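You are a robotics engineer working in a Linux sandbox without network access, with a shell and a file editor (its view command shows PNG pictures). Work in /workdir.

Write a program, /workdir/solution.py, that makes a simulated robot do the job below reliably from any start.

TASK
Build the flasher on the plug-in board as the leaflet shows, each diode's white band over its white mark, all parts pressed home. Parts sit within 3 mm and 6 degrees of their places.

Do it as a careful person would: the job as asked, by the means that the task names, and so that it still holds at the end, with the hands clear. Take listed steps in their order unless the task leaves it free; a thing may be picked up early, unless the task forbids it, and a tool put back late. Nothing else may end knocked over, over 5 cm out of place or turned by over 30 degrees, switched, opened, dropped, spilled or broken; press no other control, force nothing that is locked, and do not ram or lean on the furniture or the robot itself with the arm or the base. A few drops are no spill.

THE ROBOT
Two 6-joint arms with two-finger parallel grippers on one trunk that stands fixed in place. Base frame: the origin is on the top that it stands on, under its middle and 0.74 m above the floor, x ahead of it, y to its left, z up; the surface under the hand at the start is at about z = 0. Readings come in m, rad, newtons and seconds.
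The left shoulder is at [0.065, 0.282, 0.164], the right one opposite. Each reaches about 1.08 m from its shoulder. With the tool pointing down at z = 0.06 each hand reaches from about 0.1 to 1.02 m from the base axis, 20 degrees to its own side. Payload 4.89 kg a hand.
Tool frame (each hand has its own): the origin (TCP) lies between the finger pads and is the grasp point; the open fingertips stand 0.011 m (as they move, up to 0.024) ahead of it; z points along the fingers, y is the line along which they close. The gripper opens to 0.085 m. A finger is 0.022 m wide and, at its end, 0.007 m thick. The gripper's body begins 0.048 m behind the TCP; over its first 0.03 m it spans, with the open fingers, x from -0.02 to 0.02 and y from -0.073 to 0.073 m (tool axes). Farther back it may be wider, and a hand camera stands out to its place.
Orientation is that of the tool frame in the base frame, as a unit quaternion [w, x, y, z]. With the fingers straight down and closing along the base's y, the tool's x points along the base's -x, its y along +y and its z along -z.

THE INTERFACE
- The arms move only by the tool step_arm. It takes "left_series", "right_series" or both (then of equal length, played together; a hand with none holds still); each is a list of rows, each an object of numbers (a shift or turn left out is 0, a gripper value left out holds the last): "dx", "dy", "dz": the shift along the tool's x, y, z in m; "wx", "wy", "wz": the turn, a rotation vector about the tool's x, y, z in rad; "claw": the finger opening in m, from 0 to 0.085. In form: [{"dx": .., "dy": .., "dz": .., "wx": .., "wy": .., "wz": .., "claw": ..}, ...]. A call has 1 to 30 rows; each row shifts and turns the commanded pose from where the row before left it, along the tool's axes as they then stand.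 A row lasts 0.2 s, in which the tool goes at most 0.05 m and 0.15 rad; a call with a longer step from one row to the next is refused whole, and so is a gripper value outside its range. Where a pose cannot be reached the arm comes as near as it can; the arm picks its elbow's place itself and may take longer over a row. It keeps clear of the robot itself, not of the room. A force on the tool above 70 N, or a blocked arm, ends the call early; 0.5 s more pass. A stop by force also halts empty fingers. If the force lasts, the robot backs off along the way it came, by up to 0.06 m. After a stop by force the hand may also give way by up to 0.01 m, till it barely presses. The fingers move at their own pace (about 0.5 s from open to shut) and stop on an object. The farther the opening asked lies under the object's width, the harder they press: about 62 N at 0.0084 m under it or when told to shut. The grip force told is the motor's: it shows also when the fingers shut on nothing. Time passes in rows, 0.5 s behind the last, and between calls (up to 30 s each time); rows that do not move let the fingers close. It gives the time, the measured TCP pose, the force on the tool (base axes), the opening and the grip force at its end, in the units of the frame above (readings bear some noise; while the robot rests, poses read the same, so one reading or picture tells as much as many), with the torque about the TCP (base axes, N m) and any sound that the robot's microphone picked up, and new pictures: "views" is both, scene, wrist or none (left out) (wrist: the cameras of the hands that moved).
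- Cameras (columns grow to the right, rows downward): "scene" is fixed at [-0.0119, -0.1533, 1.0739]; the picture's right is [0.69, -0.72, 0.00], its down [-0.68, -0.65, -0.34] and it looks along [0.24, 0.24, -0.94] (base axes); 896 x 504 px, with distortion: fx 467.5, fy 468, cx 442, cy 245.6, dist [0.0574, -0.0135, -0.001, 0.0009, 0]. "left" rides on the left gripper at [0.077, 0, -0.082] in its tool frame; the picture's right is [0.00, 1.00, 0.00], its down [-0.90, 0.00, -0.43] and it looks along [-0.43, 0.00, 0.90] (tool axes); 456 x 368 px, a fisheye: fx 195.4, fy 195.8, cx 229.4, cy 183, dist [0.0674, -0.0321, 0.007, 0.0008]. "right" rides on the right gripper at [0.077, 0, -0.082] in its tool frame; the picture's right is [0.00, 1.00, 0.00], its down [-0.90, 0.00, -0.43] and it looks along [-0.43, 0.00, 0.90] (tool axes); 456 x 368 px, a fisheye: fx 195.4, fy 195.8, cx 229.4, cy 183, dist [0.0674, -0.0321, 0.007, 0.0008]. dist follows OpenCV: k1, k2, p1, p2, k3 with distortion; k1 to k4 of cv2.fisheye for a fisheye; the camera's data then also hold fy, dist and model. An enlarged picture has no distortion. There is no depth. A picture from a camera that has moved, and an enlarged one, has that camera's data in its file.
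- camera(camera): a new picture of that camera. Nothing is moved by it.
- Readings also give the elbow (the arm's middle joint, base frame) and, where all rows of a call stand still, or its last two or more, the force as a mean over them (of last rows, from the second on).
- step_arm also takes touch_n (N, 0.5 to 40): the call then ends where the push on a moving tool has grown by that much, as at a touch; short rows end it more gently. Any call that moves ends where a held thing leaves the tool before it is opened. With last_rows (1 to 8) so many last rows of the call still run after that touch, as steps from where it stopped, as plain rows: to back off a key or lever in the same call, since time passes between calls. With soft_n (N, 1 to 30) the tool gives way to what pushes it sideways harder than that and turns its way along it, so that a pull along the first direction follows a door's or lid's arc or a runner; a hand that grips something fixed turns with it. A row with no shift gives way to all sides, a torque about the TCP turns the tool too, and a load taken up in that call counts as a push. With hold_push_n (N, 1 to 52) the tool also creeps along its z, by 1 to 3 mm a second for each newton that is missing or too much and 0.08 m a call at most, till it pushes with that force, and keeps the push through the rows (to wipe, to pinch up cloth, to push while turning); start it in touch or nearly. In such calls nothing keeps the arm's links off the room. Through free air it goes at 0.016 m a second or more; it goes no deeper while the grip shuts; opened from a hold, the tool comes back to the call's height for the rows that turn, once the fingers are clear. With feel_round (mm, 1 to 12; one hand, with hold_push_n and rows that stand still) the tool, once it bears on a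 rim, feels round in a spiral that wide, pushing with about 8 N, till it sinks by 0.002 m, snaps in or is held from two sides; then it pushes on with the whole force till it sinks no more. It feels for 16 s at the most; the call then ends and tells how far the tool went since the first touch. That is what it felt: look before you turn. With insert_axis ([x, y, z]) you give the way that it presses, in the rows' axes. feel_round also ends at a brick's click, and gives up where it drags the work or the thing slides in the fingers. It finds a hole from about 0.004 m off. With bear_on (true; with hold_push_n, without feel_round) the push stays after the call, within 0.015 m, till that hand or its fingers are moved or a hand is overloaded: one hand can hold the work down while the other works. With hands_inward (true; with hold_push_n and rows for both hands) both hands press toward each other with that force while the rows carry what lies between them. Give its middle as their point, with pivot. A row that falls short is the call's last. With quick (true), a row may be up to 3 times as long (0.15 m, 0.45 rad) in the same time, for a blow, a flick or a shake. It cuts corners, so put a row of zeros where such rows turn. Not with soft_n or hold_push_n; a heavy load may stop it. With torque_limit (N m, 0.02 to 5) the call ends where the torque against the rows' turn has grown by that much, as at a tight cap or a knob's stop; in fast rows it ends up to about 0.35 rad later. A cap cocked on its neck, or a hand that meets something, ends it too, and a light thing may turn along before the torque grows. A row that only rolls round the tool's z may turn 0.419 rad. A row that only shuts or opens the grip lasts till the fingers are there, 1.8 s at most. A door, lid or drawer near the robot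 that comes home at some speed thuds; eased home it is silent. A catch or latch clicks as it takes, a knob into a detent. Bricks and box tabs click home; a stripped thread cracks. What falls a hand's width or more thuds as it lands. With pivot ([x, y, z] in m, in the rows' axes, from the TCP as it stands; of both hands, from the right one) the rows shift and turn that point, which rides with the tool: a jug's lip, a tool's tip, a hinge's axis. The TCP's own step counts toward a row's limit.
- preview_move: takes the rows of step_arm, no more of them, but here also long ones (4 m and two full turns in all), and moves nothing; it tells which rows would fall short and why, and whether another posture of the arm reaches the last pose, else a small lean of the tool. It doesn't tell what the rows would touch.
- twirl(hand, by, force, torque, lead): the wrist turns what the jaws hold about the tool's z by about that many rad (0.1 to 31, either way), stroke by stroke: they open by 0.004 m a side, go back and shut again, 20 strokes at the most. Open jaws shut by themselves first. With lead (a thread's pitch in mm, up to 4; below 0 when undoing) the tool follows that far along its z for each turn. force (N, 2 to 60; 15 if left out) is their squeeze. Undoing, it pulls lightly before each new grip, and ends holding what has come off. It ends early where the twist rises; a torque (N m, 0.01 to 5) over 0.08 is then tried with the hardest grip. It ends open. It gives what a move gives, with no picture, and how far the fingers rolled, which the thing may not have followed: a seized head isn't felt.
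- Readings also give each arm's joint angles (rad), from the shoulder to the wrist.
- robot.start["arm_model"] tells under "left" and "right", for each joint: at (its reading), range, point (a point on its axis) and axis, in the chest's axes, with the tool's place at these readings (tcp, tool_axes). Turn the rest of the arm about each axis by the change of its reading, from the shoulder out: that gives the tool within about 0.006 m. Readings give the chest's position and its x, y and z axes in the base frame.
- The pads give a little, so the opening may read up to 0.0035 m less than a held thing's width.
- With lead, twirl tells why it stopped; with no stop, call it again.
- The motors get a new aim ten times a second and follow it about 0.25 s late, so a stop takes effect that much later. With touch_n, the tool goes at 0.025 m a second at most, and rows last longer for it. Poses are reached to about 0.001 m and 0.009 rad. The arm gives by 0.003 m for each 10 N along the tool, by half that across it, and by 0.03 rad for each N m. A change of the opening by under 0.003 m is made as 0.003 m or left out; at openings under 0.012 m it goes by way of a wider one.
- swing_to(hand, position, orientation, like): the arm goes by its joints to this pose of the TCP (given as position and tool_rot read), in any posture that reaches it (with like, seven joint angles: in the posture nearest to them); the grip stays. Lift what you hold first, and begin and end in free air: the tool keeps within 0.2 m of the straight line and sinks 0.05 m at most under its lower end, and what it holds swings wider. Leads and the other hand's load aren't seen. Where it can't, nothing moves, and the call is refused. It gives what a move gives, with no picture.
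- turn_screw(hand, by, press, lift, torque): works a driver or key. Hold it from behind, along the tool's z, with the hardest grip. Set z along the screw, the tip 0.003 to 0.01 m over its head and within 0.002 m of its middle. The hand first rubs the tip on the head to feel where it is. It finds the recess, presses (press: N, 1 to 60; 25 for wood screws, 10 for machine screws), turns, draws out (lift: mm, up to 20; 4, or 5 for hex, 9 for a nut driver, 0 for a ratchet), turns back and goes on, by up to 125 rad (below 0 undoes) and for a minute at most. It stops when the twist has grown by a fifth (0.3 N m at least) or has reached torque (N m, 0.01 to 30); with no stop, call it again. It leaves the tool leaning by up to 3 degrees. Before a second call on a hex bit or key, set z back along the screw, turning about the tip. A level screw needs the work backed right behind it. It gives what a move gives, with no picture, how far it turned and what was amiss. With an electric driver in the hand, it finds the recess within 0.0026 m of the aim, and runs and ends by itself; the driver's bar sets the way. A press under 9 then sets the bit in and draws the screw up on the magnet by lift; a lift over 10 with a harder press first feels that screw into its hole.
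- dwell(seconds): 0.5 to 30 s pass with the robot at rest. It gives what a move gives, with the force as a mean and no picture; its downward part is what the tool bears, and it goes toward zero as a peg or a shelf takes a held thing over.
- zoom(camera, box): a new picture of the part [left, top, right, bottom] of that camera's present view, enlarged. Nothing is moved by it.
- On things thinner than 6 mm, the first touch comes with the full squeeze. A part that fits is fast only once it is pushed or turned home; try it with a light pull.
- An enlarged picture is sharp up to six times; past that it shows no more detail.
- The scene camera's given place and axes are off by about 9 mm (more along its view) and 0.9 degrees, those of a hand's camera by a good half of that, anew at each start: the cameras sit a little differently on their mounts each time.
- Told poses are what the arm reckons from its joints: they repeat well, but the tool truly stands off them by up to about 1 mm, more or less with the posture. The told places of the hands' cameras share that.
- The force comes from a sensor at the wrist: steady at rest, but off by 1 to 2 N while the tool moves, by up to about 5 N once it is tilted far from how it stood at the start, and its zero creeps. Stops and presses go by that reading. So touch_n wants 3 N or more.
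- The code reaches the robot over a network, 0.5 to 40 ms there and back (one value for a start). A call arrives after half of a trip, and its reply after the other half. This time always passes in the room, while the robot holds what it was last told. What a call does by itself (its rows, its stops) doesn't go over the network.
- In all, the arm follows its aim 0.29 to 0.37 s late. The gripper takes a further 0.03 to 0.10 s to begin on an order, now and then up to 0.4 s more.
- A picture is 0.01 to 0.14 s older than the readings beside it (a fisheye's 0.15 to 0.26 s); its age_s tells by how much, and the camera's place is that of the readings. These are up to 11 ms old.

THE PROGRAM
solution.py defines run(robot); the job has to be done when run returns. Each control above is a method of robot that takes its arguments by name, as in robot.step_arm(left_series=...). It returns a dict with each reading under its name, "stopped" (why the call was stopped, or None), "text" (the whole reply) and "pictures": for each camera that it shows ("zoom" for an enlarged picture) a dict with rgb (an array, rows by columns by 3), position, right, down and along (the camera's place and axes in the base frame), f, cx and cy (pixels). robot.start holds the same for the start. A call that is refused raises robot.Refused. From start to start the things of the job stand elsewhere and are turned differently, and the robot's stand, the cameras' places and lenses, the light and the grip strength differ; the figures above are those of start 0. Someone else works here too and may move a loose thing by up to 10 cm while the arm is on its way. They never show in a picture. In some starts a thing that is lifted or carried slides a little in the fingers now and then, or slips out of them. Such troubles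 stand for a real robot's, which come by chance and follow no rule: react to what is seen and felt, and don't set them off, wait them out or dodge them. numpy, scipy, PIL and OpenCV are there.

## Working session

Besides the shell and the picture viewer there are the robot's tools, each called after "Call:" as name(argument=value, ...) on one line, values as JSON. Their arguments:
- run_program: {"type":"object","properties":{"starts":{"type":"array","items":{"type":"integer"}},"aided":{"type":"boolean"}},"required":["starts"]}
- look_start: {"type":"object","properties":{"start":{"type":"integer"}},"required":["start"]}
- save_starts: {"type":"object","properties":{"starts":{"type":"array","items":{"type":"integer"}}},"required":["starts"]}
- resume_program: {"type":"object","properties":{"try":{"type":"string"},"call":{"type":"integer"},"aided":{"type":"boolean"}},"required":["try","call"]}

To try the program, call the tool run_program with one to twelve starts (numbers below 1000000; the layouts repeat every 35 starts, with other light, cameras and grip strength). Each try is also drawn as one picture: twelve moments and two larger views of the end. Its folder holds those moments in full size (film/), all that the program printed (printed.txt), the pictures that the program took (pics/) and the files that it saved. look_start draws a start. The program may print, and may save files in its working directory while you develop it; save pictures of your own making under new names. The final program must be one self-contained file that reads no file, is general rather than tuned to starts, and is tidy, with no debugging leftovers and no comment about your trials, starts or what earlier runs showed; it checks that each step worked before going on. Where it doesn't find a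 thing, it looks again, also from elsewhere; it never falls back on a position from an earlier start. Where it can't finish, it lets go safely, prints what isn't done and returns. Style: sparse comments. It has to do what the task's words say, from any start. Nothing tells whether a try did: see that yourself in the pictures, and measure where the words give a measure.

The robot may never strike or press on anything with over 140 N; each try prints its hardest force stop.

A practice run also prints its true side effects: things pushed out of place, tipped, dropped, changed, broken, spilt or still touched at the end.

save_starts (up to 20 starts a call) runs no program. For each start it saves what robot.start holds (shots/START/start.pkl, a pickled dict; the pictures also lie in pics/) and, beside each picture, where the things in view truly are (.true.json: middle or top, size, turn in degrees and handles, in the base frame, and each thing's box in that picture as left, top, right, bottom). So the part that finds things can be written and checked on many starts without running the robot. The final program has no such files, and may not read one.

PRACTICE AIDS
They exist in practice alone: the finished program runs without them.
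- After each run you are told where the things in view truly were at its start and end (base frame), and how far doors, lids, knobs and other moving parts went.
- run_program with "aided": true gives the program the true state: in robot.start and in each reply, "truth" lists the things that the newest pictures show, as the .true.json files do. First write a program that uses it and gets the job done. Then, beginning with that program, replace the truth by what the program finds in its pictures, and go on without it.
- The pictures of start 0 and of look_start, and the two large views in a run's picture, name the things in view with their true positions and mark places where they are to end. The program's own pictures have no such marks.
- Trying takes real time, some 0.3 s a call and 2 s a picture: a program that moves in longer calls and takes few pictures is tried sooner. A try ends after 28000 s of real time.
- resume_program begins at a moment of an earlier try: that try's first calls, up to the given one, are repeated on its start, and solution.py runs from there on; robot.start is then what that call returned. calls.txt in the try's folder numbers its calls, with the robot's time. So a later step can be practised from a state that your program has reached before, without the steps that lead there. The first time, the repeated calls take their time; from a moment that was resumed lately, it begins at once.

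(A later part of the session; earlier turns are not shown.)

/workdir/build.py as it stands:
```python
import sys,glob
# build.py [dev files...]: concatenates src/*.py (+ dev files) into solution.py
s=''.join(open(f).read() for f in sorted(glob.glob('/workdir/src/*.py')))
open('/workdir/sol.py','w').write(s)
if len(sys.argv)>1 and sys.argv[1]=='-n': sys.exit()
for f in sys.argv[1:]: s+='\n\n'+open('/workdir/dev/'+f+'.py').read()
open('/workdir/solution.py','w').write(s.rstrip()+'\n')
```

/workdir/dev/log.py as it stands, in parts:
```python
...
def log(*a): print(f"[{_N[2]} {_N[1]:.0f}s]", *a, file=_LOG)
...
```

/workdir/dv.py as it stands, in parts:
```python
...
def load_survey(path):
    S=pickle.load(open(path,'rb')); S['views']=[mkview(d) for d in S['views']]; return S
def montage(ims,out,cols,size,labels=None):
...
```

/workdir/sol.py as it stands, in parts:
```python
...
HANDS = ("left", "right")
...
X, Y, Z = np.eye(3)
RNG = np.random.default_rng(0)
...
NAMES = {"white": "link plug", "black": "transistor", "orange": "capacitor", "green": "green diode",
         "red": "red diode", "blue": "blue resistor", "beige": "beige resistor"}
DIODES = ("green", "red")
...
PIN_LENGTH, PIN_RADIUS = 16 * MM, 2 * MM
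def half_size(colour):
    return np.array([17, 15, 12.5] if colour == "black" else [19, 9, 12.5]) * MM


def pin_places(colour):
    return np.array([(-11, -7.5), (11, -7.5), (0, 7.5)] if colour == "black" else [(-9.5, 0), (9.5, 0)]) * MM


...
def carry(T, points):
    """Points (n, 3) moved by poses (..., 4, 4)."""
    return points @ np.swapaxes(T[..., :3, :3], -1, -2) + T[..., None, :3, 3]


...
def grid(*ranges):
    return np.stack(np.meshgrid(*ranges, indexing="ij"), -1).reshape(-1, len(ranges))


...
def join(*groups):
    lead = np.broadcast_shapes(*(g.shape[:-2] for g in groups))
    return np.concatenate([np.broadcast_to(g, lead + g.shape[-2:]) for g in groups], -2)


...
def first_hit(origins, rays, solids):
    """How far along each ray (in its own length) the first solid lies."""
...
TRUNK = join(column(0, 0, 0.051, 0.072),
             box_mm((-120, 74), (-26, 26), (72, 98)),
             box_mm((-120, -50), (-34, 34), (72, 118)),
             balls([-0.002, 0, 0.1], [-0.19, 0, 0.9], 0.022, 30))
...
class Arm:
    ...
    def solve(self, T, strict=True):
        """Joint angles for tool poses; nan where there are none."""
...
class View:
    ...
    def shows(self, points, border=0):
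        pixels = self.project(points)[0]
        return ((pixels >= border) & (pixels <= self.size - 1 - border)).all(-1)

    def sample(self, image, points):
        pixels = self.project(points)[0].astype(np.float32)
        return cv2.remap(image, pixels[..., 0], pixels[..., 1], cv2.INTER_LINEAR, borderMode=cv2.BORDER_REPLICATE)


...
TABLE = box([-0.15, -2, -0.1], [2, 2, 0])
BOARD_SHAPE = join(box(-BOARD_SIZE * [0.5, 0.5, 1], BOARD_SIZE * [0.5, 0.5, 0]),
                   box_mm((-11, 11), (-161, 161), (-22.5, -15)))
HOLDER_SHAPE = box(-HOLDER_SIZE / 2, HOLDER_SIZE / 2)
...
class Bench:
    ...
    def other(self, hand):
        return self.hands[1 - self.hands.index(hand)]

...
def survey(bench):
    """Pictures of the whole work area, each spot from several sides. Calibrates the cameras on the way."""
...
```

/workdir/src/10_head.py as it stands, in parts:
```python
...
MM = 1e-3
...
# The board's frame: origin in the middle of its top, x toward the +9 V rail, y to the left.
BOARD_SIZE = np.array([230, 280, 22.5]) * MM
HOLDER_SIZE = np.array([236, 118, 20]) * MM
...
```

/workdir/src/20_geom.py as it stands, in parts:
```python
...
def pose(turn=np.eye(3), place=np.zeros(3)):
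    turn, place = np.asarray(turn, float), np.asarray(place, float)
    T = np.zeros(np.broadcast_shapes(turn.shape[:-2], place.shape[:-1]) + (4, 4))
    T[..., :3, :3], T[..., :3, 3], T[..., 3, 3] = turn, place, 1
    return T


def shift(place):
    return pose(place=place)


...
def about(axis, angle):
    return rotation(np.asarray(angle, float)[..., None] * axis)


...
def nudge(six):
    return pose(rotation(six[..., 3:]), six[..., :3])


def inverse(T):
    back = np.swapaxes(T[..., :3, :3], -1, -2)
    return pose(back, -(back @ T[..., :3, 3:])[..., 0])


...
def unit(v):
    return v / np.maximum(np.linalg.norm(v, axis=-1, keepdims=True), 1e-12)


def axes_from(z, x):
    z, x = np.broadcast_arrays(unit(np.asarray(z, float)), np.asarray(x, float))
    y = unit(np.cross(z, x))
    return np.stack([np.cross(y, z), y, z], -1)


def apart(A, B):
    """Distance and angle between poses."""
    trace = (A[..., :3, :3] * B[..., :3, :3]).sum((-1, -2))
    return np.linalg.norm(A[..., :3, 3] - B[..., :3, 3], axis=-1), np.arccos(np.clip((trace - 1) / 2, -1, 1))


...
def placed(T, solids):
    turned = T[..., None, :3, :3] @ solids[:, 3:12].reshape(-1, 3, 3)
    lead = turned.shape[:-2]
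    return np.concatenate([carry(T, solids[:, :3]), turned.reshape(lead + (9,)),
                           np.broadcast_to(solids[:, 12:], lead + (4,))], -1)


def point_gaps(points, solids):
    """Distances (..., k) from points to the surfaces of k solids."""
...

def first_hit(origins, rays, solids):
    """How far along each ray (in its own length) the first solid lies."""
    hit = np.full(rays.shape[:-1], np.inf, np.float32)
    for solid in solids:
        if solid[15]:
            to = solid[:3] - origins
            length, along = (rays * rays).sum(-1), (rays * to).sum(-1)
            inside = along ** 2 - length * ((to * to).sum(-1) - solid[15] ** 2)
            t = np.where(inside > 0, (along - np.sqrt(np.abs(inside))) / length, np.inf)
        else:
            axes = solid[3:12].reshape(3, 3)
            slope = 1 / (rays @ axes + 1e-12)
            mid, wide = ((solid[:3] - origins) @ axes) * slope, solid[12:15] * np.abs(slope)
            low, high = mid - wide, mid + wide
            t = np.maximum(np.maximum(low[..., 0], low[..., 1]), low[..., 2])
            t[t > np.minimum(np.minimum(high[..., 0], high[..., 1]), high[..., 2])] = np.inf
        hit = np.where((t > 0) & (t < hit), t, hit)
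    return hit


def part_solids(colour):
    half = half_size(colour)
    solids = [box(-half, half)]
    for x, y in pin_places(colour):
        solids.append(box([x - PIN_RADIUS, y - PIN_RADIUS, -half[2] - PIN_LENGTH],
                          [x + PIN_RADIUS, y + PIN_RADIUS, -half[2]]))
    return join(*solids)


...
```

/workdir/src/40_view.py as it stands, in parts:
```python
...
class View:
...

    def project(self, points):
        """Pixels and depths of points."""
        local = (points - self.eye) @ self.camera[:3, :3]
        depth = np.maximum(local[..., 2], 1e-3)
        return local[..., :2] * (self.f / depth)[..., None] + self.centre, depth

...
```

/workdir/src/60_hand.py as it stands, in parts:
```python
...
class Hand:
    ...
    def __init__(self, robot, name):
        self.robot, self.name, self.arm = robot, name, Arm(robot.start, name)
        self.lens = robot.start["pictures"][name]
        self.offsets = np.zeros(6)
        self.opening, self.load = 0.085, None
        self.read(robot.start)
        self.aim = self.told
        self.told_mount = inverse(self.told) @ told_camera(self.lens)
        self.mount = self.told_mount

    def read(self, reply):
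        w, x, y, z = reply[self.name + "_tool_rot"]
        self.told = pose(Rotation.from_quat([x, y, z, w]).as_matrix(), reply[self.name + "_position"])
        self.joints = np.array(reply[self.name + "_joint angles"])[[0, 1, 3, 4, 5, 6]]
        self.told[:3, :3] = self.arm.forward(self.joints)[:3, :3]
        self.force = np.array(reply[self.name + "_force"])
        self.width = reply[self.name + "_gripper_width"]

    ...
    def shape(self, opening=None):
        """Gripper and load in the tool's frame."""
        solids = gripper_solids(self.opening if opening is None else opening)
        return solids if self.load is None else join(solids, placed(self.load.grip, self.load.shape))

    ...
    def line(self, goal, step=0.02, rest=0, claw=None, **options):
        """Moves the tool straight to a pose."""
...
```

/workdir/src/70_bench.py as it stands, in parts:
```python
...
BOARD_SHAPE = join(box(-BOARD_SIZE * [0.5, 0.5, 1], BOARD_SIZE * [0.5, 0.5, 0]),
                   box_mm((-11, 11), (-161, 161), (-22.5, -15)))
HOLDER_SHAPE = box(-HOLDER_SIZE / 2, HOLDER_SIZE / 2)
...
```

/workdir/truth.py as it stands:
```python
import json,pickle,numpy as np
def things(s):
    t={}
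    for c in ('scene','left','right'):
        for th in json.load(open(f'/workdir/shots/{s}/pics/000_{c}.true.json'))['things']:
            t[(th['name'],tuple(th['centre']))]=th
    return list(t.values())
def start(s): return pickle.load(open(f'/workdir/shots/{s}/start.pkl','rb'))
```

```bash
cd /workdir && sed -i 's/BOARD_SIZE = np.array(\[230, 280, 22.5\])/BOARD_SIZE = np.array([230, 280, 22])/' src/10_head.py && sed -i 's/(-22.5, -15)/(-22, -15)/' src/70_bench.py && python3 build.py -n
cat > t2.py <<'E'
from dv import *
import sys,warnings; warnings.simplefilter('ignore')
ims=[]
for s in sys.argv[1:]:
    S=load_survey(f'runs/014_start{s}/survey.pkl'); B=S['board']
    xs=np.arange(0.34,-0.38,-MM); ys=np.arange(0.5,-0.5,-MM)
    P=carry(B,grid(xs,ys,[0.018-.022])).reshape(len(xs),len(ys),3)
    st=[]
    for v in S['views']:
        m=v.shows(P)&(np.linalg.norm((P-v.tile)[...,:2],axis=-1)<.16)
        Pc=P[::4,::4]; vis=first_hit(v.eye,Pc-v.eye,join(v.robot,TRUNK))>1
        m&=cv2.resize(vis.astype(np.uint8),m.shape[::-1],interpolation=0)>0
        st.append((m,v.sample(v.rgb,P)))
    n=np.zeros(P.shape[:2],int); A=np.full((12,)+P.shape,np.nan,np.float32)
    for m,im in st:
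        m=m&(n<12); i,j=np.nonzero(m); A[n[m],i,j]=im[m]; n+=m
    ims.append(np.nan_to_num(np.nanmedian(A,0)).astype(np.uint8))
montage(ims,'v/a.png',2,900)
E
python3 t2.py 23 0 22 31
```

```text
(no output)
```

View /workdir/v/a.png

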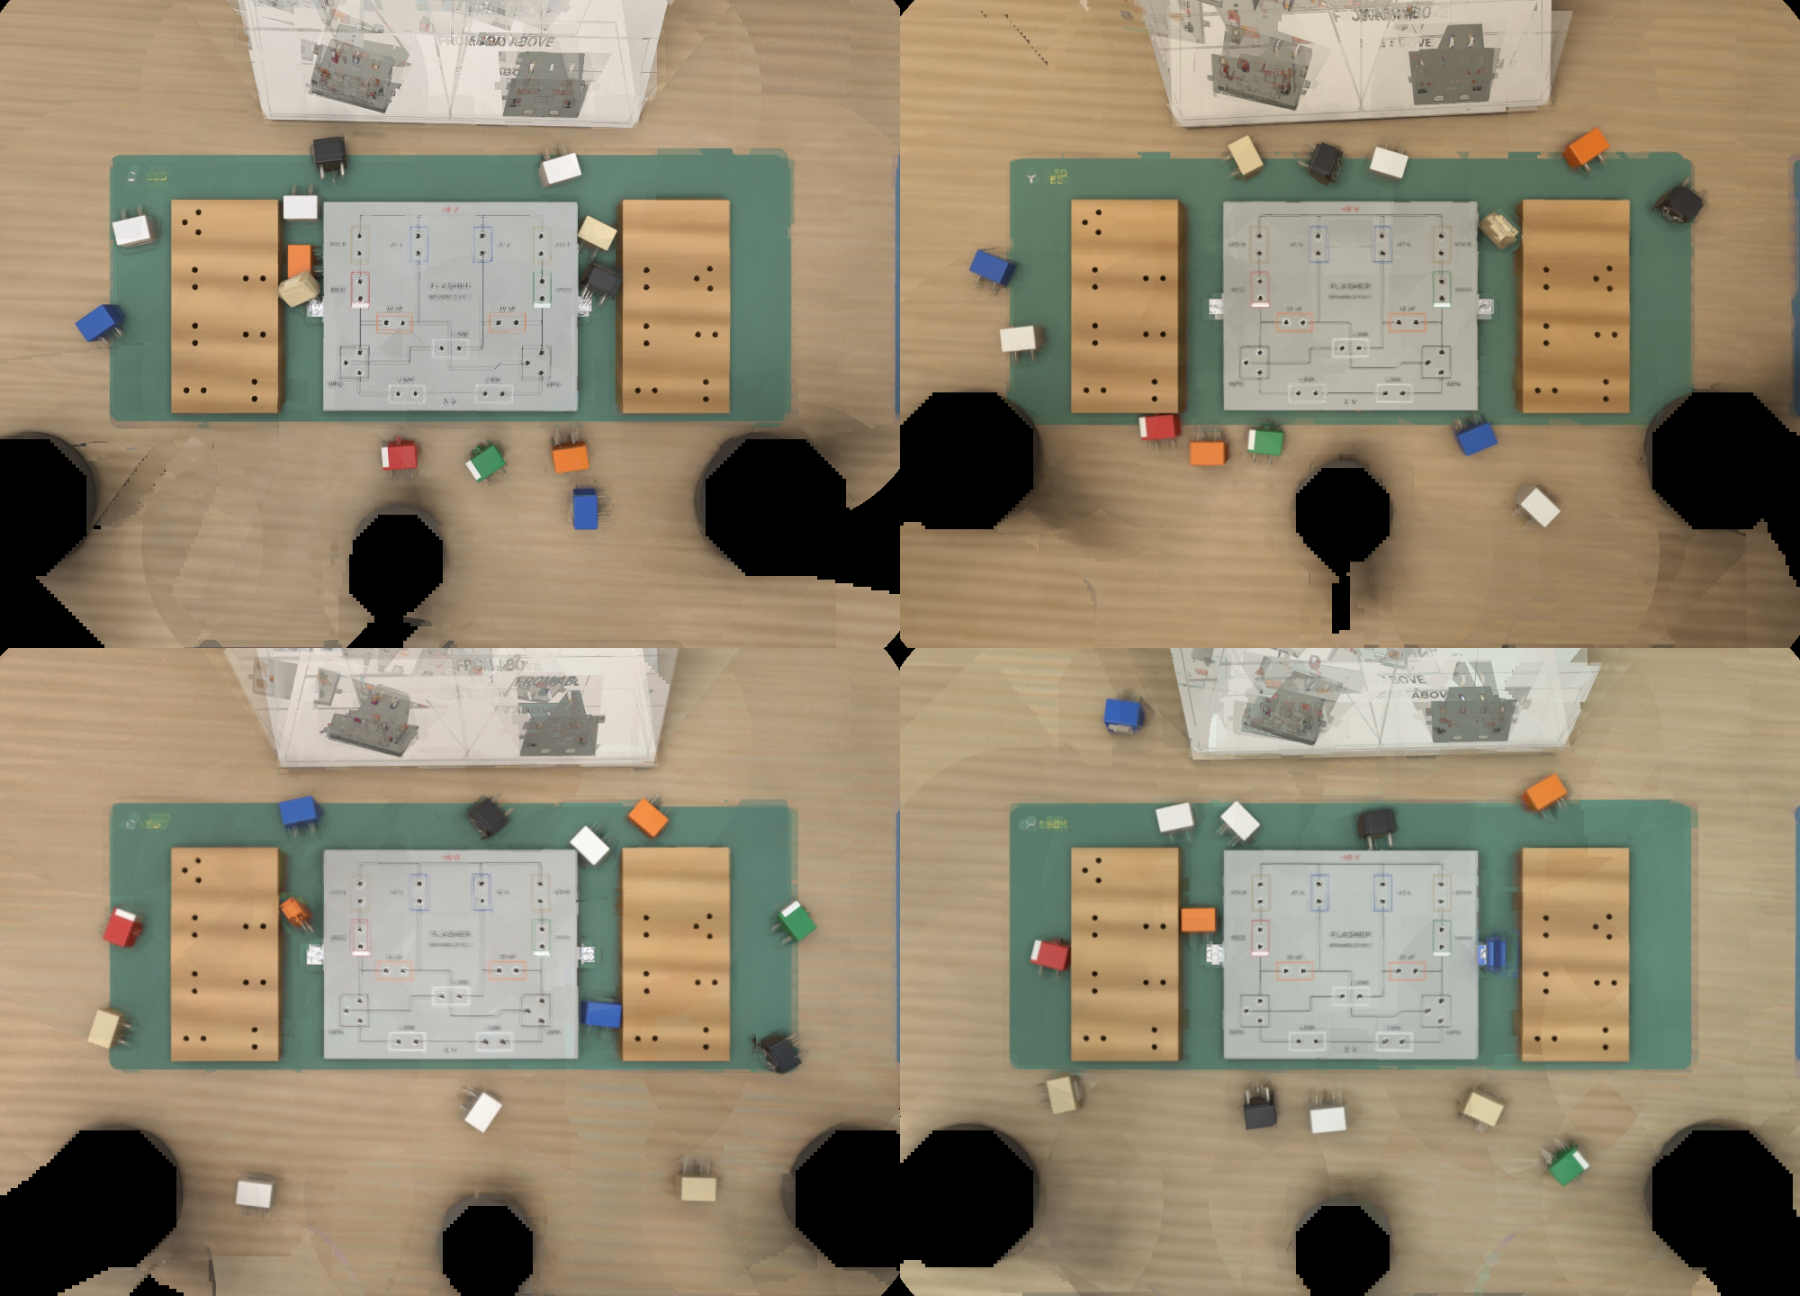

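```bash
cd /workdir && cat >> dv.py <<'E'
from truth import things,start
CN={v:k for k,v in NAMES.items()}
def true_parts(s):
    return [(CN[n],t) for t in things(s) for n in CN if t['name'].endswith(n)]
SURV=(4,23,0,6,18,22,24,13,9,31)
E
cat > t3.py <<'E'
from dv import *
import matplotlib; matplotlib.use('Agg'); import matplotlib.pyplot as plt
F={}
for s in SURV:
    S=load_survey(f'runs/014_start{s}/survey.pkl'); B=S['board']
    bp=carry(B,grid(np.arange(-.1,.1,.01),np.arange(-.13,.13,.01),[0]))
    wb={}
    def col(v,P):
        ok=v.shows(P,3)&(first_hit(v.eye,P-v.eye,join(v.robot,TRUNK))>1)
        return np.log(v.sample(v.rgb,P[None])[0].astype(float)+8)[ok]
    for h in HANDS:
        c=np.concatenate([col(v,bp) for v in S['views'] if v.hand==h]); wb[h]=np.median(c,0)
    print(s,{h:np.exp(w).round() for h,w in wb.items()})
    def add(k,P):
        for v in S['views']:
            c=col(v,P)
            if len(c)>=len(P)*.8: F.setdefault(k,[]).append(np.median(c,0)-wb[v.hand])
    for c,t in true_parts(s):
        if t['tilt']==90 and t['foot_top_z'][1]<0.031:
            add(c,np.r_[t['centre'][:2],t['foot_top_z'][1]]+grid([-.003,0,.003],[-.003,0,.003],[0]))
    for k,p in (('mat',(.15,.0,-.022)),('mat',(0,.33,-.022)),('wood',(-.2,.2,-.022)),('wood',(.2,-.35,-.022)),('wood',(-.18,-.25,-.022)),('holder',(0,.25,-.002)),('holder',(0.05,-.25,-.002)),('board',(.03,0,0))):
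        add(k,carry(B,np.array(p)+grid([-.003,0,.003],[-.003,0,.003],[0])))
fig,ax=plt.subplots(1,2,figsize=(15,7))
cols=dict(white='c',black='k',orange='orange',green='lime',red='r',blue='b',beige='y',mat='darkgreen',wood='tan',holder='brown',board='grey')
for k,f in F.items():
    f=np.array(f); u=f[:,0]-f[:,1]; v=f[:,2]-f[:,1]
    ax[0].scatter(u,v,s=6,c=cols[k]); ax[1].scatter(u,f[:,1],s=6,c=cols[k])
    print(k,len(f),*[np.percentile(a,[5,50,95]).round(2) for a in (u,v,f[:,1])])
plt.tight_layout(); plt.savefig('v/a.png',dpi=80)
E
python3 t3.py
```

```text
Traceback (most recent call last):
  File "/workdir/t3.py", line 2, in <module>
    import matplotlib; matplotlib.use('Agg'); import matplotlib.pyplot as plt
    ^^^^^^^^^^^^^^^^^
ModuleNotFoundError: No module named 'matplotlib'
```

View /workdir/v/a.png

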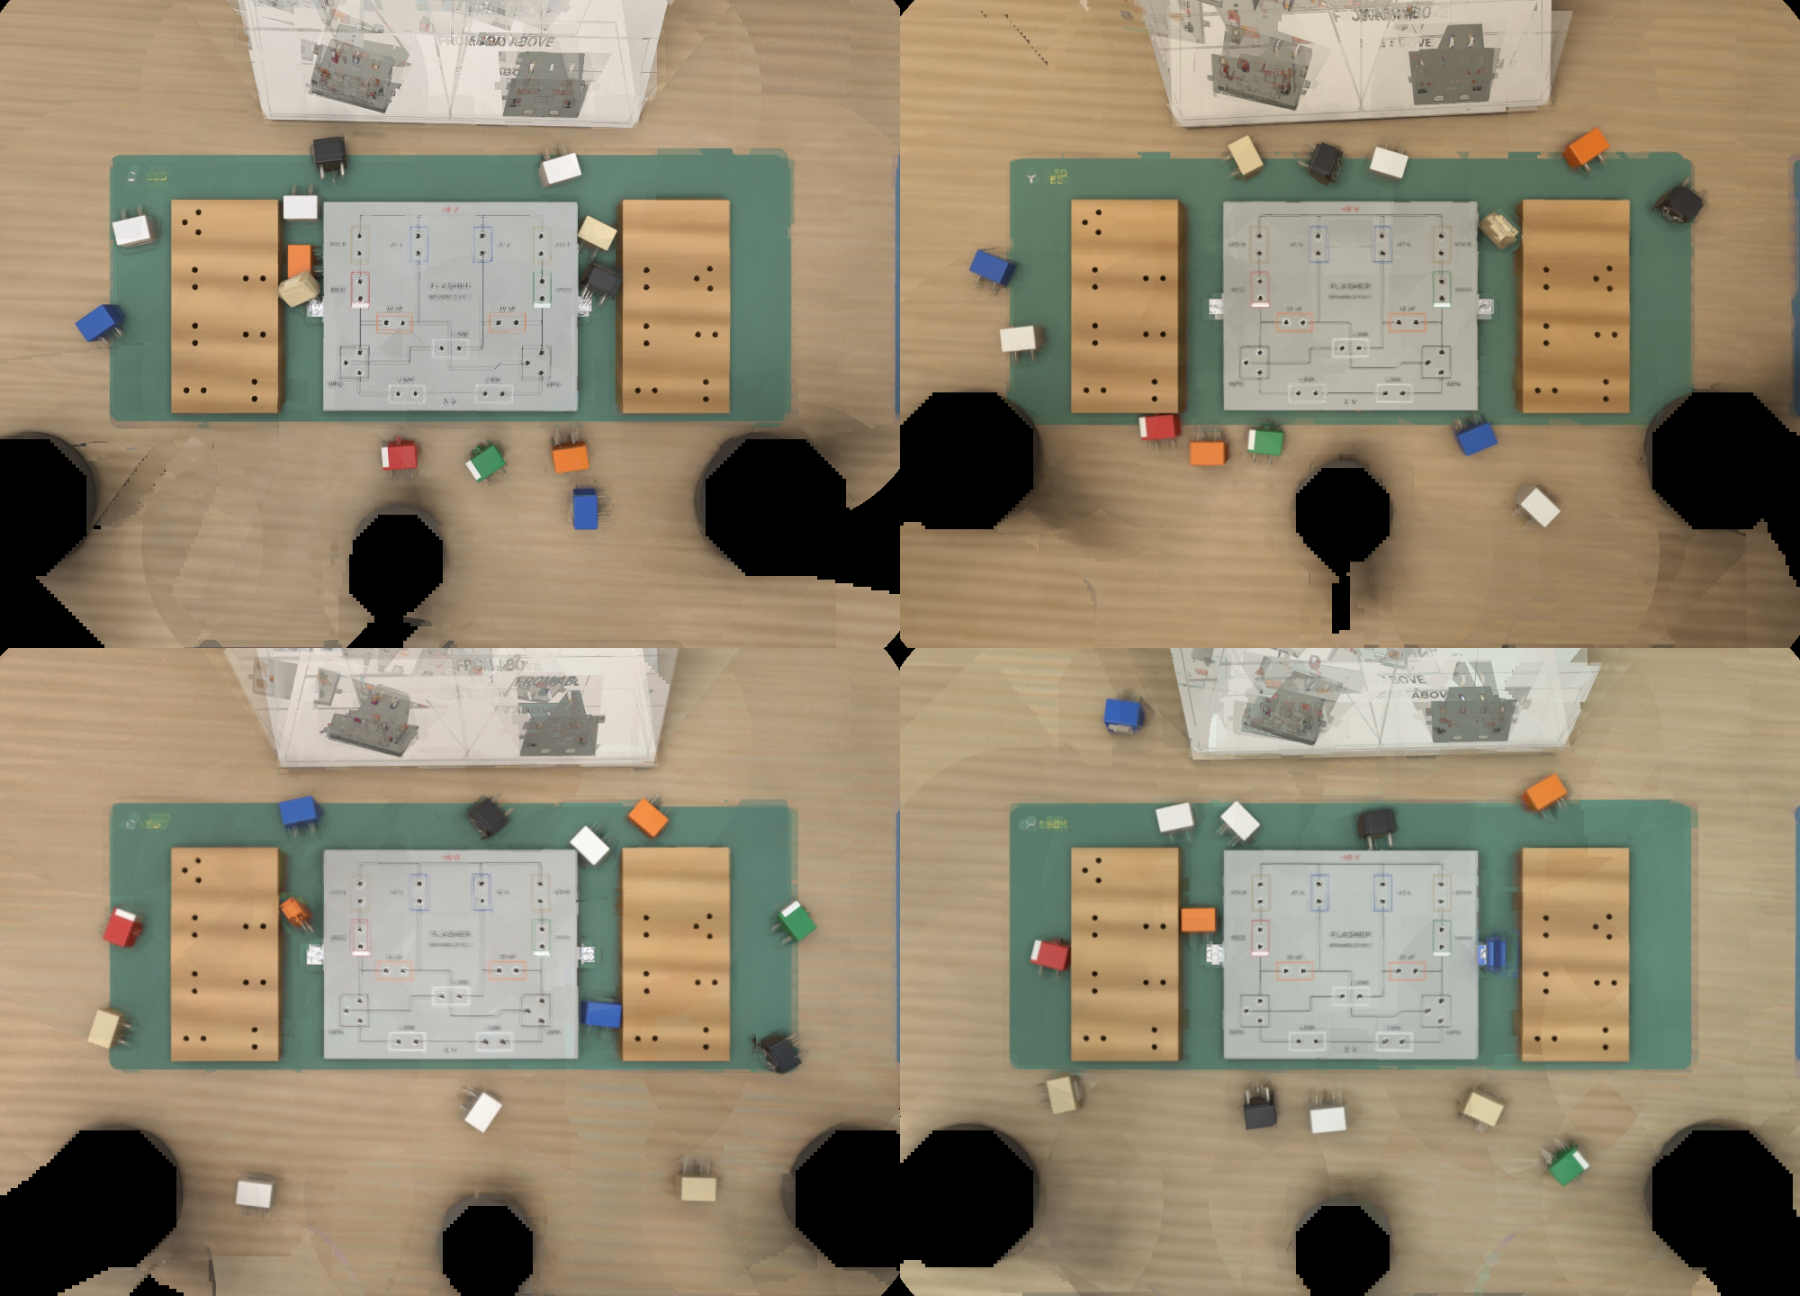

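```bash
cd /workdir && sed -i '/matplotlib/d;/^fig,ax/d;/ax\[0\]/d;/^plt\./d' t3.py && python3 t3.py
```

```text
4 {'left': array([203., 200., 183.]), 'right': array([197., 191., 172.])}
23 {'left': array([188., 189., 186.]), 'right': array([202., 202., 198.])}
0 {'left': array([181., 177., 164.]), 'right': array([197., 193., 180.])}
6 {'left': array([180., 174., 159.]), 'right': array([186., 179., 161.])}
18 {'left': array([187., 184., 165.]), 'right': array([202., 197., 180.])}
22 {'left': array([200., 198., 193.]), 'right': array([211., 223., 225.])}
24 {'left': array([192., 193., 186.]), 'right': array([187., 189., 181.])}
13 {'left': array([180., 173., 158.]), 'right': array([172., 186., 181.])}
9 {'left': array([183., 185., 179.]), 'right': array([204., 208., 208.])}
31 {'left': array([186., 190., 184.]), 'right': array([205., 218., 214.])}
white 370 [-0.02  0.02  0.03] [-0.02  0.    0.06] [0.09 0.23 0.33]
beige 253 [0.07 0.09 0.1 ] [-0.21 -0.19 -0.16] [-0.06  0.09  0.2 ]
red 128 [0.63 0.93 1.16] [-0.09 -0.03  0.01] [-1.14 -0.83 -0.56]
orange 240 [0.45 0.55 0.62] [-0.92 -0.66 -0.39] [-0.48 -0.33 -0.17]
blue 248 [-0.54 -0.37 -0.2 ] [0.42 0.55 0.62] [-0.73 -0.57 -0.4 ]
black 209 [0.   0.02 0.04] [-0.    0.03  0.05] [-1.27 -1.03 -0.61]
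green 140 [-1.1  -0.7  -0.37] [-0.52 -0.41 -0.21] [-0.42 -0.28 -0.11]
mat 269 [-0.27 -0.25  0.75] [-0.24 -0.11 -0.03] [-0.7  -0.38 -0.23]
wood 438 [0.12 0.14 0.16] [-0.23 -0.2  -0.15] [-0.33 -0.2  -0.06]
holder 365 [0.19 0.21 0.25] [-0.37 -0.3  -0.24] [-0.31 -0.17  0.02]
board 136 [-0.01 -0.01  0.  ] [-0.01 -0.    0.01] [-0.07  0.03  0.12]
```

```bash
cd /workdir && python3 - <<'E'
s=open('src/20_geom.py').read()
a=s.index('def first_hit'); b=s.index('def part_solids')
s=s[:a]+'''def first_hit(eye, rays, solids):
    """How far along each ray (in its own length) the first solid lies."""
    hit = np.full(rays.shape[:-1], np.inf, np.float32)
    ways = unit(rays.reshape(-1, 3))
    middle, toward = unit(ways.mean(0)), solids[:, :3] - eye
    size = (np.linalg.norm(solids[:, 12:15], axis=1) + solids[:, 15]) / np.linalg.norm(toward, axis=1)
    cone = np.arccos(min((ways @ middle).min(), 1)) + np.where(size < 1, np.arcsin(np.minimum(size, 1)), np.pi)
    for solid in solids[np.arccos(np.clip(unit(toward) @ middle, -1, 1)) <= cone]:
        to = solid[:3] - eye
        if solid[15]:
            length, along = (rays * rays).sum(-1), rays @ to
            inside = along ** 2 - length * (to @ to - solid[15] ** 2)
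            t = np.where(inside > 0, (along - np.sqrt(np.abs(inside))) / length, np.inf)
        else:
            axes = solid[3:12].reshape(3, 3)
            slope = 1 / (rays @ axes + 1e-12)
            mid, wide = (to @ axes) * slope, solid[12:15] * np.abs(slope)
            low, high = mid - wide, mid + wide
            t = np.maximum(np.maximum(low[..., 0], low[..., 1]), low[..., 2])
            t[t > np.minimum(np.minimum(high[..., 0], high[..., 1]), high[..., 2])] = np.inf
        hit = np.where((t > 0) & (t < hit), t, hit)
    return hit


'''+s[b:]
open('src/20_geom.py','w').write(s)
s=open('src/40_view.py').read()
s=s.replace('''    def project(self''','''    def tone(self, blur=0.6):
        """The picture's logarithm, against the grey of the board."""
        return np.log(cv2.GaussianBlur(self.rgb.astype(np.float32), (0, 0), blur) + 8) - self.hand.grey

    def project(self''',1)
open('src/40_view.py','w').write(s)
s=open('src/60_hand.py').read()
s=s.replace("self.offsets = np.zeros(6)\n","self.offsets, self.grey = np.zeros(6), np.full(3, np.log(190), np.float32)\n")
open('src/60_hand.py','w').write(s)
E
cat > src/50_fit.py <<'E'
# ---------------------------------------------------------------- finding parts in pictures

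# Colours against the board's grey: log(red / green), log(blue / green), log(green).
PALETTE = {"white": (0.02, 0, 0.23), "black": (0.02, 0.03, -1.05), "orange": (0.55, -0.66, -0.33),
           "green": (-0.7, -0.41, -0.28), "red": (0.93, -0.03, -0.83), "blue": (-0.37, 0.55, -0.57),
           "beige": (0.09, -0.19, 0.09), "mat": (-0.25, -0.11, -0.38), "table": (0.14, -0.2, -0.2),
           "holder": (0.21, -0.3, -0.17), "holder's side": (0.33, -0.48, -0.8), "board": (0, 0, 0)}
BAND = 7 * MM
ROUNDING = 1.2 * MM
FLIPS = pose(np.array([np.eye(3), about(X, np.pi), about(Y, np.pi), about(Z, np.pi)]))


def likeness(tone, *colours):
    """For each of these colours, how likely it is at each pixel."""
    u, v, light = tone[..., 0] - tone[..., 1], tone[..., 2] - tone[..., 1], tone[..., 1]
    odds = {}
    for name, (mean_u, mean_v, mean_light) in PALETTE.items():
        depth = float(np.hypot(mean_u, mean_v))
        cos, sin = (mean_u / depth, mean_v / depth) if depth else (1.0, 0.0)
        paler = (u * cos + v * sin - depth) / (0.04 + 0.25 * depth)
        hue = (v * cos - u * sin) / (0.035 + 0.07 * depth)
        brighter = np.maximum((light - mean_light) / (0.3 if name == "black" else 0.16), (mean_light - light) / 0.5)
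        odds[name] = (1 + (paler ** 2 + hue ** 2 + brighter ** 2) / 8) ** -6
    total = sum(odds.values()) + 1e-3
    return [odds[colour] / total for colour in colours]


def edge_maps(tone):
    """Thin edges, sorted into eight directions."""
    dx, dy = cv2.Sobel(tone, cv2.CV_32F, 1, 0) / 8, cv2.Sobel(tone, cv2.CV_32F, 0, 1) / 8
    xx, yy, xy = (dx * dx).sum(-1), (dy * dy).sum(-1), (dx * dy).sum(-1)
    strength, angle = np.sqrt(np.hypot(xx - yy, 2 * xy)), 0.5 * np.arctan2(2 * xy, xx - yy)
    rows, columns = np.mgrid[:len(tone), :len(tone)].astype(np.float32)
    ahead, behind = (cv2.remap(strength, columns + side * np.cos(angle), rows + side * np.sin(angle), cv2.INTER_LINEAR)
                     for side in (1, -1))
    thin = strength ** 2 / (strength ** 2 + 0.04 ** 2) * ((strength >= ahead) & (strength >= behind))
    off = (angle[..., None] + np.pi / 2 - np.arange(8, dtype=np.float32) * np.pi / 8 + np.pi / 2) % np.pi - np.pi / 2
    return thin[..., None] * np.exp(-(off / 0.4) ** 2)


def box_edges(half, count):
    """Points along the nine edges that are seen from the box's positive corner, with the axis of each."""
    points, axes = [], []
    for axis, (a, b) in itertools.product(range(3), ((1, 1), (1, -1), (-1, 1))):
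        for share in (np.arange(count) + 0.5) / count * 2 - 1:
            points.append(np.roll([0.9 * share, a, b], axis) * half)
            axes.append(axis)
    return np.array(points), np.array(axes)


class Evidence:
    """What several pictures show of one spot, as maps on which poses of a part of one colour are scored."""

    CELL, SIDE = 0.6 * MM, 160

    def __init__(self, views, colour, middle, blockers):
        self.views, self.colour, self.middle, self.half = views, colour, middle, half_size(colour)
        self.blockers = [join(view.robot, blockers) for view in views]
        ticks = (np.arange(self.SIDE) - self.SIDE / 2) * self.CELL
        plane = grid(ticks, ticks, [0])[:, [1, 0, 2]]
        cameras, depths, colours, edges = [], [], [], []
        self.distances = np.array([np.linalg.norm(middle - view.eye) for view in views], np.float32)
        for view, distance, solids in zip(views, self.distances, self.blockers):
            cameras.append(pose(axes_from(middle - view.eye, view.camera[:3, 0]), view.eye))
            points = carry(cameras[-1], plane + distance * Z).reshape(self.SIDE, self.SIDE, 3)
            tone = view.sample(view.tone(max(0.6, 0.55 * self.CELL * view.f / view.project(middle)[1])), points)
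            depth = first_hit(view.eye, points[::2, ::2] - view.eye, solids).repeat(2, 0).repeat(2, 1) * distance
            depths.append(np.where(view.shows(points, 2), depth, 0))
            own, white, board = likeness(tone, colour, "white", "board")
            colours.append(np.dstack([own, white + 0.6 * board]))
            edges.append(edge_maps(tone))
        self.cameras, self.depth = inverse(np.array(cameras)), np.array(depths, np.float32).ravel()
        self.colours = [np.array([cv2.GaussianBlur(c, (0, 0), blur) for c in colours]).ravel() for blur in (3, 1)]
        self.edges = [np.array([np.minimum(cv2.GaussianBlur(e, (0, 0), blur) * blur * 2.3, 1) for e in edges]).ravel()
                      for blur in (3, 1.2)]
        self.edge_points, self.edge_axes = box_edges(self.half, 4)
        self.face_axes = np.repeat(np.arange(3), 16)
        ticks = np.array([-0.8, -0.3, 0.3, 0.8])
        self.face_points = np.concatenate([np.roll(grid([1], ticks, ticks), axis, 1) for axis in range(3)]) * self.half

    def cells(self, local, points):
        """Map cells of points given in the part's frame, and whether they are in the open."""
        seen = points.astype(np.float32) @ np.swapaxes(local[..., :3, :3], -1, -2) + local[..., None, :3, 3]
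        scale = self.distances[:, None, None] / self.CELL / seen[..., 2]
        column, row = (np.clip(seen[..., k] * scale + self.SIDE / 2 + 0.5, 0, self.SIDE - 1).astype(int) for k in (0, 1))
        cells = (np.arange(len(self.views))[:, None, None] * self.SIDE + row) * self.SIDE + column
        return cells, self.depth[cells] > seen[..., 2] - 1.5 * MM

    def score(self, poses, level=1, pins=False, share=False):
        """How well poses explain the pictures: by the outline, the colour of the faces and, if asked, the pins."""
        local = (self.cameras[:, None] @ poses).astype(np.float32)
        toward = -unit((local[..., None, :3, 3] @ local[..., :3, :3])[..., 0, :])
        sides = np.sign(toward)[..., None, :]
        slant = np.sqrt(np.maximum(1 - toward ** 2, 0))
        bins = np.round(np.arctan2(local[..., 1, :3], local[..., 0, :3]) / (np.pi / 8)).astype(int) % 8
        cells, shown = self.cells(local, self.edge_points * sides)
        weights = [shown * (slant * self.half / 2 / MM)[..., self.edge_axes]]
        values = [self.edges[level][cells * 8 + bins[..., self.edge_axes]] - 0.25]
        points = self.face_points * sides
        cells, shown = self.cells(local, points)
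        band = (points[..., 0] < BAND - self.half[0]) & (self.colour in DIODES)
        weights.append(shown * (np.abs(toward) * self.half.prod() / self.half * 0.03 / MM ** 2)[..., self.face_axes])
        values.append(self.colours[level][cells * 2 + band] - 0.4)
        if pins:
            x, y, below, side = np.array([(x, y, below * MM, side) for x, y in pin_places(self.colour)
                                          for below in (3, 6, 9, 12) for side in (-1, 1)]).T
            across = unit(np.cross(toward, Z))[..., None, :] * (side * 0.9 * PIN_RADIUS)[:, None]
            points = np.c_[x, y, -self.half[2] - below] + across
            cells, shown = self.cells(local, points)
            passing = points[..., :2] + toward[..., None, :2] * (below / np.maximum(toward[..., 2:], 1e-3))[..., None]
            weights.append((shown & (np.abs(passing) > self.half[:2] + MM).any(-1)) * 3 * slant[..., 2:])
            values.append(self.edges[1][cells * 8 + bins[..., 2:]] - 0.3)
        total = sum((weight * value).sum((0, 2)) for weight, value in zip(weights, values))
        if share:
            return total / (sum(weight.sum((0, 2)) for weight in weights) * 0.7 + 30)
        return total / len(self.views)

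    def climb(self, poses, judge, rounds, count=40):
        """Improves each pose by random steps that shrink."""
        for level, step, turn in rounds:
            steps = RNG.normal(size=(len(poses), count, 6)) * np.repeat([step * MM, np.radians(turn)], 3)
            steps *= RNG.random(steps.shape) < 0.6
            steps[:, 0] = 0
            trials = poses[:, None] @ nudge(steps)
            scores = judge(trials.reshape(-1, 4, 4), level).reshape(len(poses), count)
            poses = trials[np.arange(len(poses)), scores.argmax(1)]
        return poses, scores.max(1)

    def search(self, ground, hints=()):
        """The best pose of a part that rests on the ground solids near the middle."""
        tips = np.c_[pin_places(self.colour), np.full(len(pin_places(self.colour)), -self.half[2] - PIN_LENGTH + MM)]
        corners = grid(*np.c_[-self.half, self.half])
        ground = ground[point_gaps(self.middle, ground) < 0.06]

        def judge(poses, level, pins=False):
            gaps = point_gaps(carry(poses, np.r_[corners, tips] if pins else corners), ground).min((1, 2))
            return self.score(poses, level, pins) + 2.5 * np.minimum(gaps / MM + 1.5, 0) - pins * np.maximum(gaps / MM - 3, 0)

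        ticks = np.arange(-3, 4) * 3 * MM
        places = self.middle * [1, 1, 0] + grid(ticks, ticks, [0])
        floor = 0.2 - first_hit(self.middle * [1, 1, 0] + 0.2 * Z, -Z[None], ground)[0]
        seeds = [np.reshape(hints, (-1, 4, 4))]
        for turn, height in ((about(X, np.pi / 2), self.half[1]), (about(Y, np.pi / 2), self.half[0]),
                             (np.eye(3), self.half[2]), (np.eye(3), self.half[2] + PIN_LENGTH)):
            yaws = np.arange(0, 2 * np.pi if self.colour in DIODES else np.pi, np.pi / 12)
            trials = pose((about(Z, yaws) @ turn)[:, None], places + (floor + height) * Z).reshape(-1, 4, 4)
            seeds.append(distinct(trials, judge(trials, 0), 3))
        trials = pose(Rotation.random(2000, rng=RNG).as_matrix(),
                      self.middle * [1, 1, 0] + (floor + 0.019) * Z + RNG.normal(size=(2000, 3)) * 4 * MM)
        seeds.append(distinct(trials, judge(trials, 0), 10))
        poses, scores = self.climb(np.concatenate(seeds), judge, [(0, 2.5, 9)] * 3 + [(0, 1.5, 6)] * 2 + [(1, 1, 4)] * 2)
        poses = distinct(poses, scores, 4)
        if self.colour == "black":
            swaps = pose(np.array([np.eye(3), about(Z, np.pi / 2), about(X, np.pi / 2), about(Y, np.pi / 2)]))
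            poses = np.concatenate([poses[1:], poses[0] @ swaps])
        poses = self.climb(poses, judge, [(0, 1.5, 4), (1, 1, 4), (1, 1, 3), (1, 0.6, 2), (1, 0.4, 1.5)])[0]
        trials = (poses[:, None] @ FLIPS).reshape(-1, 4, 4)
        trials = trials[np.argsort(-judge(trials, 1, True))[:4]]
        poses, scores = self.climb(trials, lambda poses, level: judge(poses, level, True), [(1, 0.6, 2), (1, 0.3, 1)])
        best = self.polish(poses[scores.argmax()])
        scores = judge(best @ FLIPS, 1, True)
        best, scores = best @ FLIPS[scores.argmax()], scores[[np.arange(4) ^ scores.argmax()]][0]
        self.doubt = -(scores[0] - scores[1:4 if self.colour in DIODES + ("black",) else 3].max())
        return best

    def polish(self, start, spread=(4, 4, 4, 12, 12, 12), reaches=(2, 1.2, 0.8, 0.6), slack=None):
        """Fits the body's edges exactly. `spread` (mm, degrees) tells how well the starting pose is known."""
        prior = np.r_[np.multiply(spread, np.repeat([MM, np.pi / 180], 3)),
                      np.repeat(np.full(len(self.views), 0.5) if slack is None else slack, 2) * MM]
        values, (edge_points, axes) = np.zeros(len(prior)), box_edges(self.half - ROUNDING, 8)
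        tones = [view.tone(max(0.6, 0.2 * MM * view.f / view.project(self.middle)[1])) for view in self.views]
        for reach in np.multiply(reaches, MM):
            T, rows, misses, weights = start @ nudge(values[:6]), [], [], []
            for k, view in enumerate(self.views):
                eye = carry(inverse(T), view.eye[None])[0]
                inner, along = edge_points * np.sign(eye), np.eye(3)[axes]
                outward = np.sign(inner) * (1 - along)
                normal = unit(np.cross(along, eye - inner))
                normal *= np.sign((normal * outward).sum(1, keepdims=True) + 1e-9)
                facing = (outward * eye > self.half).sum(1)
                points = inner + ROUNDING * np.where(facing[:, None] == 2, unit(outward), normal)
                places, normal_world = carry(T, points), normal @ T[:3, :3].T
                keep = (facing > 0) & view.shows(places, 4) & (np.abs(unit(eye)[axes]) < 0.97)
                for side in (-MM, MM):
                    rays = places + side * normal_world - view.eye
                    keep &= first_hit(view.eye, rays, self.blockers[k]) > 1 - 2 * MM / self.distances[k]
                drift = self.cameras[k, :2, :3]
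                ticks = np.arange(-24, 25) * reach / 12
                lines = (places + values[6 + 2 * k:8 + 2 * k] @ drift)[:, None] + ticks[:, None] * normal_world[:, None]
                profile = sum(view.sample(tones[k], lines + step * MM * (along @ T[:3, :3].T)[:, None])
                              for step in (-0.7, 0, 0.7)) / 3
                slope = np.linalg.norm(profile[:, 4:] - profile[:, :-4], axis=-1) / (reach / 3 / MM)
                peaks = (slope[:, 1:-1] >= slope[:, :-2]) & (slope[:, 1:-1] >= slope[:, 2:])
                merit = peaks * slope[:, 1:-1] / (slope[:, 1:-1] + 0.2) * np.exp(-0.5 * (ticks[3:-3] / reach) ** 2)
                row = np.zeros((len(points), len(prior)))
                row[:, :6] = np.c_[normal, np.cross(points, normal)]
                row[:, 6 + 2 * k:8 + 2 * k] = normal_world @ drift.T
                rows.append(row)
                misses.append(ticks[3:-3][merit.argmax(1)])
                weights.append(keep * merit.max(1) * np.where(facing == 2, 0.5, 1))
            rows, misses, weights, step = np.concatenate(rows), np.concatenate(misses), np.concatenate(weights), 0 * values
            for _ in range(4):
                weight = weights / (1 + ((misses - rows @ step) / (0.5 * reach)) ** 2) / (0.5 * MM) ** 2
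                step = np.linalg.solve(rows.T * weight @ rows + np.diag(prior ** -2),
                                       rows.T @ (weight * misses) - values / prior ** 2)
            values += step
        return start @ nudge(values[:6])

    def quality(self, T):
        return float(self.score(T[None], share=True)[0])


def distinct(poses, scores, count):
    """The best poses that differ from each other."""
    poses, chosen = poses[np.argsort(-scores)[:300]], []
    while len(poses) and len(chosen) < count:
        chosen.append(poses[0])
        gap, angle = apart(poses, (poses[0] @ FLIPS)[:, None])
        poses = poses[(gap[0] > 5 * MM) | (angle.min(0) > 0.35)]
    return np.array(chosen)


E
python3 - <<'E'
s=open('/workdir/dv.py').read()
s+='''
class FH:
    def __init__(s,name,grey): s.name=name; s.grey=grey
def with_grey(S):
    bp=carry(S['board'],grid(np.arange(-.1,.1,.01),np.arange(-.13,.13,.01),[0])); H={}
    for h in HANDS:
        c=np.concatenate([np.log(v.sample(v.rgb,bp[None])[0].astype(np.float32)+8)[v.shows(bp,3)&(first_hit(v.eye,bp-v.eye,join(v.robot,TRUNK))>1)] for v in S['views'] if v.hand==h]); H[h]=FH(h,np.median(c,0))
    for v in S['views']: v.hand=H[v.hand]
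    return S
def draw_part(v,colour,T,im=None,col=(255,0,255),crop=None):
    im=v.rgb.copy() if im is None else im; h=half_size(colour); C=grid(*np.c_[-h,h]); P=v.project(carry(T,C))[0]
    k=1
    if crop:
        c=v.project(T[:3,3])[0]; r=0.04*v.f/v.project(T[:3,3])[1]; k=crop/(2*r)
        im=cv2.warpAffine(im,np.array([[k,0,crop/2-k*c[0]],[0,k,crop/2-k*c[1]]]),(crop,crop),flags=cv2.INTER_CUBIC); f=lambda p:(p-c)*k+crop/2
    else: f=lambda p:p
    ln=lambda a,b,cl:cv2.line(im,tuple(np.round(f(a)*16).astype(int)),tuple(np.round(f(b)*16).astype(int)),cl,1,cv2.LINE_AA,4)
    e=carry(inverse(T),v.eye[None])[0]
    for i in range(8):
        for j in range(i):
            d=C[i]!=C[j]
            if d.sum()==1 and (np.sign(C[i])*e>h)[~d].any(): ln(P[i],P[j],(0,255,255) if colour in DIODES and C[i,0]<0 and C[j,0]<0 else col)
    for x,y in pin_places(colour):
        a,b=v.project(carry(T,np.array([[x,y,-h[2]],[x,y,-h[2]-PIN_LENGTH]])))[0]; ln(a,b,(255,0,0))
    return im
def bbox_centre(T): return T[:3,3]-T[:3,2]*0.008
'''
open('/workdir/dv.py','w').write(s)
E
python3 build.py -n; cat > t4.py <<'E'
from dv import *
import sys,time
ims=[];lab=[]
for s in map(int,sys.argv[1:]):
    S=with_grey(load_survey(f'runs/014_start{s}/survey.pkl')); B=S['board']
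    hs=[B@shift([0,y,-.012]) for y in (.25,-.25)]
    ground=join(TABLE,placed(B,BOARD_SHAPE),*[placed(h,HOLDER_SHAPE) for h in hs])
    for c,t in true_parts(s):
        m=np.r_[t['centre'][:2],0.014]+np.r_[RNG.normal(size=2)*.003,0]
        V=[v for v in S['views'] if v.shows(m+grid([-.025,.025],[-.025,.025],[0])).all() and first_hit(v.eye,(m-v.eye)[None],join(v.robot,TRUNK))[0]>1]
        V=list({tuple(v.eye.round(2)):v for v in sorted(V,key=lambda v:v.f)}.values())
        t0=time.time(); E=Evidence(V,c,m,ground); t1=time.time(); T=E.search(ground); t2=time.time()
        err=(bbox_centre(T)-t['centre'])*1e3; tilt=np.degrees(np.arccos(T[2,2])); 
        yaws=[np.degrees(np.arctan2(T[1,k],T[0,k])) for k in (0,2)]; dy=min([((y-t['yaw']+90)%180-90) for y in yaws],key=abs)
        print(s,c,len(V),err.round(1),'tilt',round(tilt),t['tilt'],'xz',round(np.degrees(np.arcsin(T[2,0]))),'dyaw',round(dy,1),'q',round(E.quality(T),2),'doubt',round(E.doubt),round(t1-t0,1),round(t2-t1,1))
        for v in V[:2]: ims.append(draw_part(v,c,T,crop=180)); lab.append(f'{s}{c}')
montage(ims,'v/a.png',8,180,lab)
E
python3 t4.py 23 0
```

```text
23 white 4 [ 1.3 -0.3  1.3] tilt 94 90 xz -1 dyaw -0.5 q 0.4 doubt -21 0.1 0.2
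23 beige 5 [ 0.2 -0.5  0.4] tilt 53 55 xz -15 dyaw 33.2 q 0.41 doubt -17 0.1 0.2
23 red 6 [-0.6  0.   0.6] tilt 90 90 xz 0 dyaw -0.1 q 0.59 doubt -21 0.1 0.3
23 orange 5 [ 0.5 -0.3 -0. ] tilt 85 90 xz 2 dyaw 0.9 q 0.38 doubt -26 0.1 0.2
23 blue 4 [ 0.2  0.1 -0. ] tilt 89 90 xz 1 dyaw -0.1 q 0.64 doubt -23 0.0 0.2
23 white 4 [ 1.3 -0.1  1.8] tilt 94 90 xz -1 dyaw 0.7 q 0.46 doubt -22 0.0 0.2
23 black 4 [ 0.3 -0.5  0.4] tilt 91 90 xz 0 dyaw -0.1 q 0.43 doubt -26 0.1 0.2
23 orange 5 [ 1.3 -0.3 -0. ] tilt 88 90 xz -1 dyaw 0.3 q 0.61 doubt -18 0.1 0.2
23 blue 5 [ 0.4 -1.2  0. ] tilt 91 90 xz -1 dyaw -0.2 q 0.67 doubt -23 0.1 0.2
23 green 7 [ 0.1 -1.   0.3] tilt 90 90 xz 0 dyaw -0.0 q 0.49 doubt -15 0.1 0.3
23 white 6 [1.1 0.2 1.9] tilt 94 90 xz -1 dyaw 0.8 q 0.45 doubt -19 0.1 0.2
23 beige 6 [0.4 0.3 1. ] tilt 87 90 xz -1 dyaw -0.7 q 0.51 doubt -21 0.1 0.2
23 black 6 [0.9 0.8 0.7] tilt 91 92 xz 0 dyaw -0.8 q 0.37 doubt -27 0.1 0.3
0 white 6 [-0.2  0.8 -1. ] tilt 87 90 xz 1 dyaw -1.1 q 0.27 doubt -20 0.1 0.2
0 beige 5 [-0.5  0.8 -0.3] tilt 92 90 xz -1 dyaw 1.3 q 0.47 doubt -22 0.1 0.2
0 red 6 [-1.6 -0.1 -0.4] tilt 91 90 xz 0 dyaw -13.1 q 0.58 doubt -28 0.1 0.3
0 orange 6 [-0.3  0.2 -0.9] tilt 89 90 xz -1 dyaw -0.1 q 0.61 doubt -22 0.1 0.2
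0 blue 6 [-0.   0.4 -1.4] tilt 90 90 xz 0 dyaw -0.4 q 0.63 doubt -19 0.1 0.2
0 white 5 [-0.5 -0.3  0.3] tilt 92 90 xz 0 dyaw 0.0 q 0.46 doubt -18 0.1 0.2
0 black 5 [-0.4  0.8 -0.4] tilt 91 90 xz -1 dyaw 0.1 q 0.43 doubt -18 0.1 0.2
0 orange 7 [-1.4  0.4 -0.4] tilt 89 90 xz 1 dyaw -0.1 q 0.56 doubt -23 0.1 0.3
0 blue 5 [-0.1  0.2 -0.9] tilt 89 90 xz 0 dyaw -0.3 q 0.64 doubt -21 0.1 0.2
0 green 6 [-2.   0.7 -0.3] tilt 91 90 xz 1 dyaw -0.0 q 0.42 doubt -18 0.1 0.3
0 white 6 [-0.9  0.9 -0.8] tilt 87 90 xz -1 dyaw 0.9 q 0.37 doubt -22 0.1 0.2
0 beige 6 [-0.6  0.5 -0.9] tilt 0 0 xz 0 dyaw -13.4 q 0.42 doubt -5 0.1 0.3
0 black 6 [-0.7  0.1  0.2] tilt 91 90 xz 0 dyaw -0.4 q 0.37 doubt -9 0.1 0.3
```

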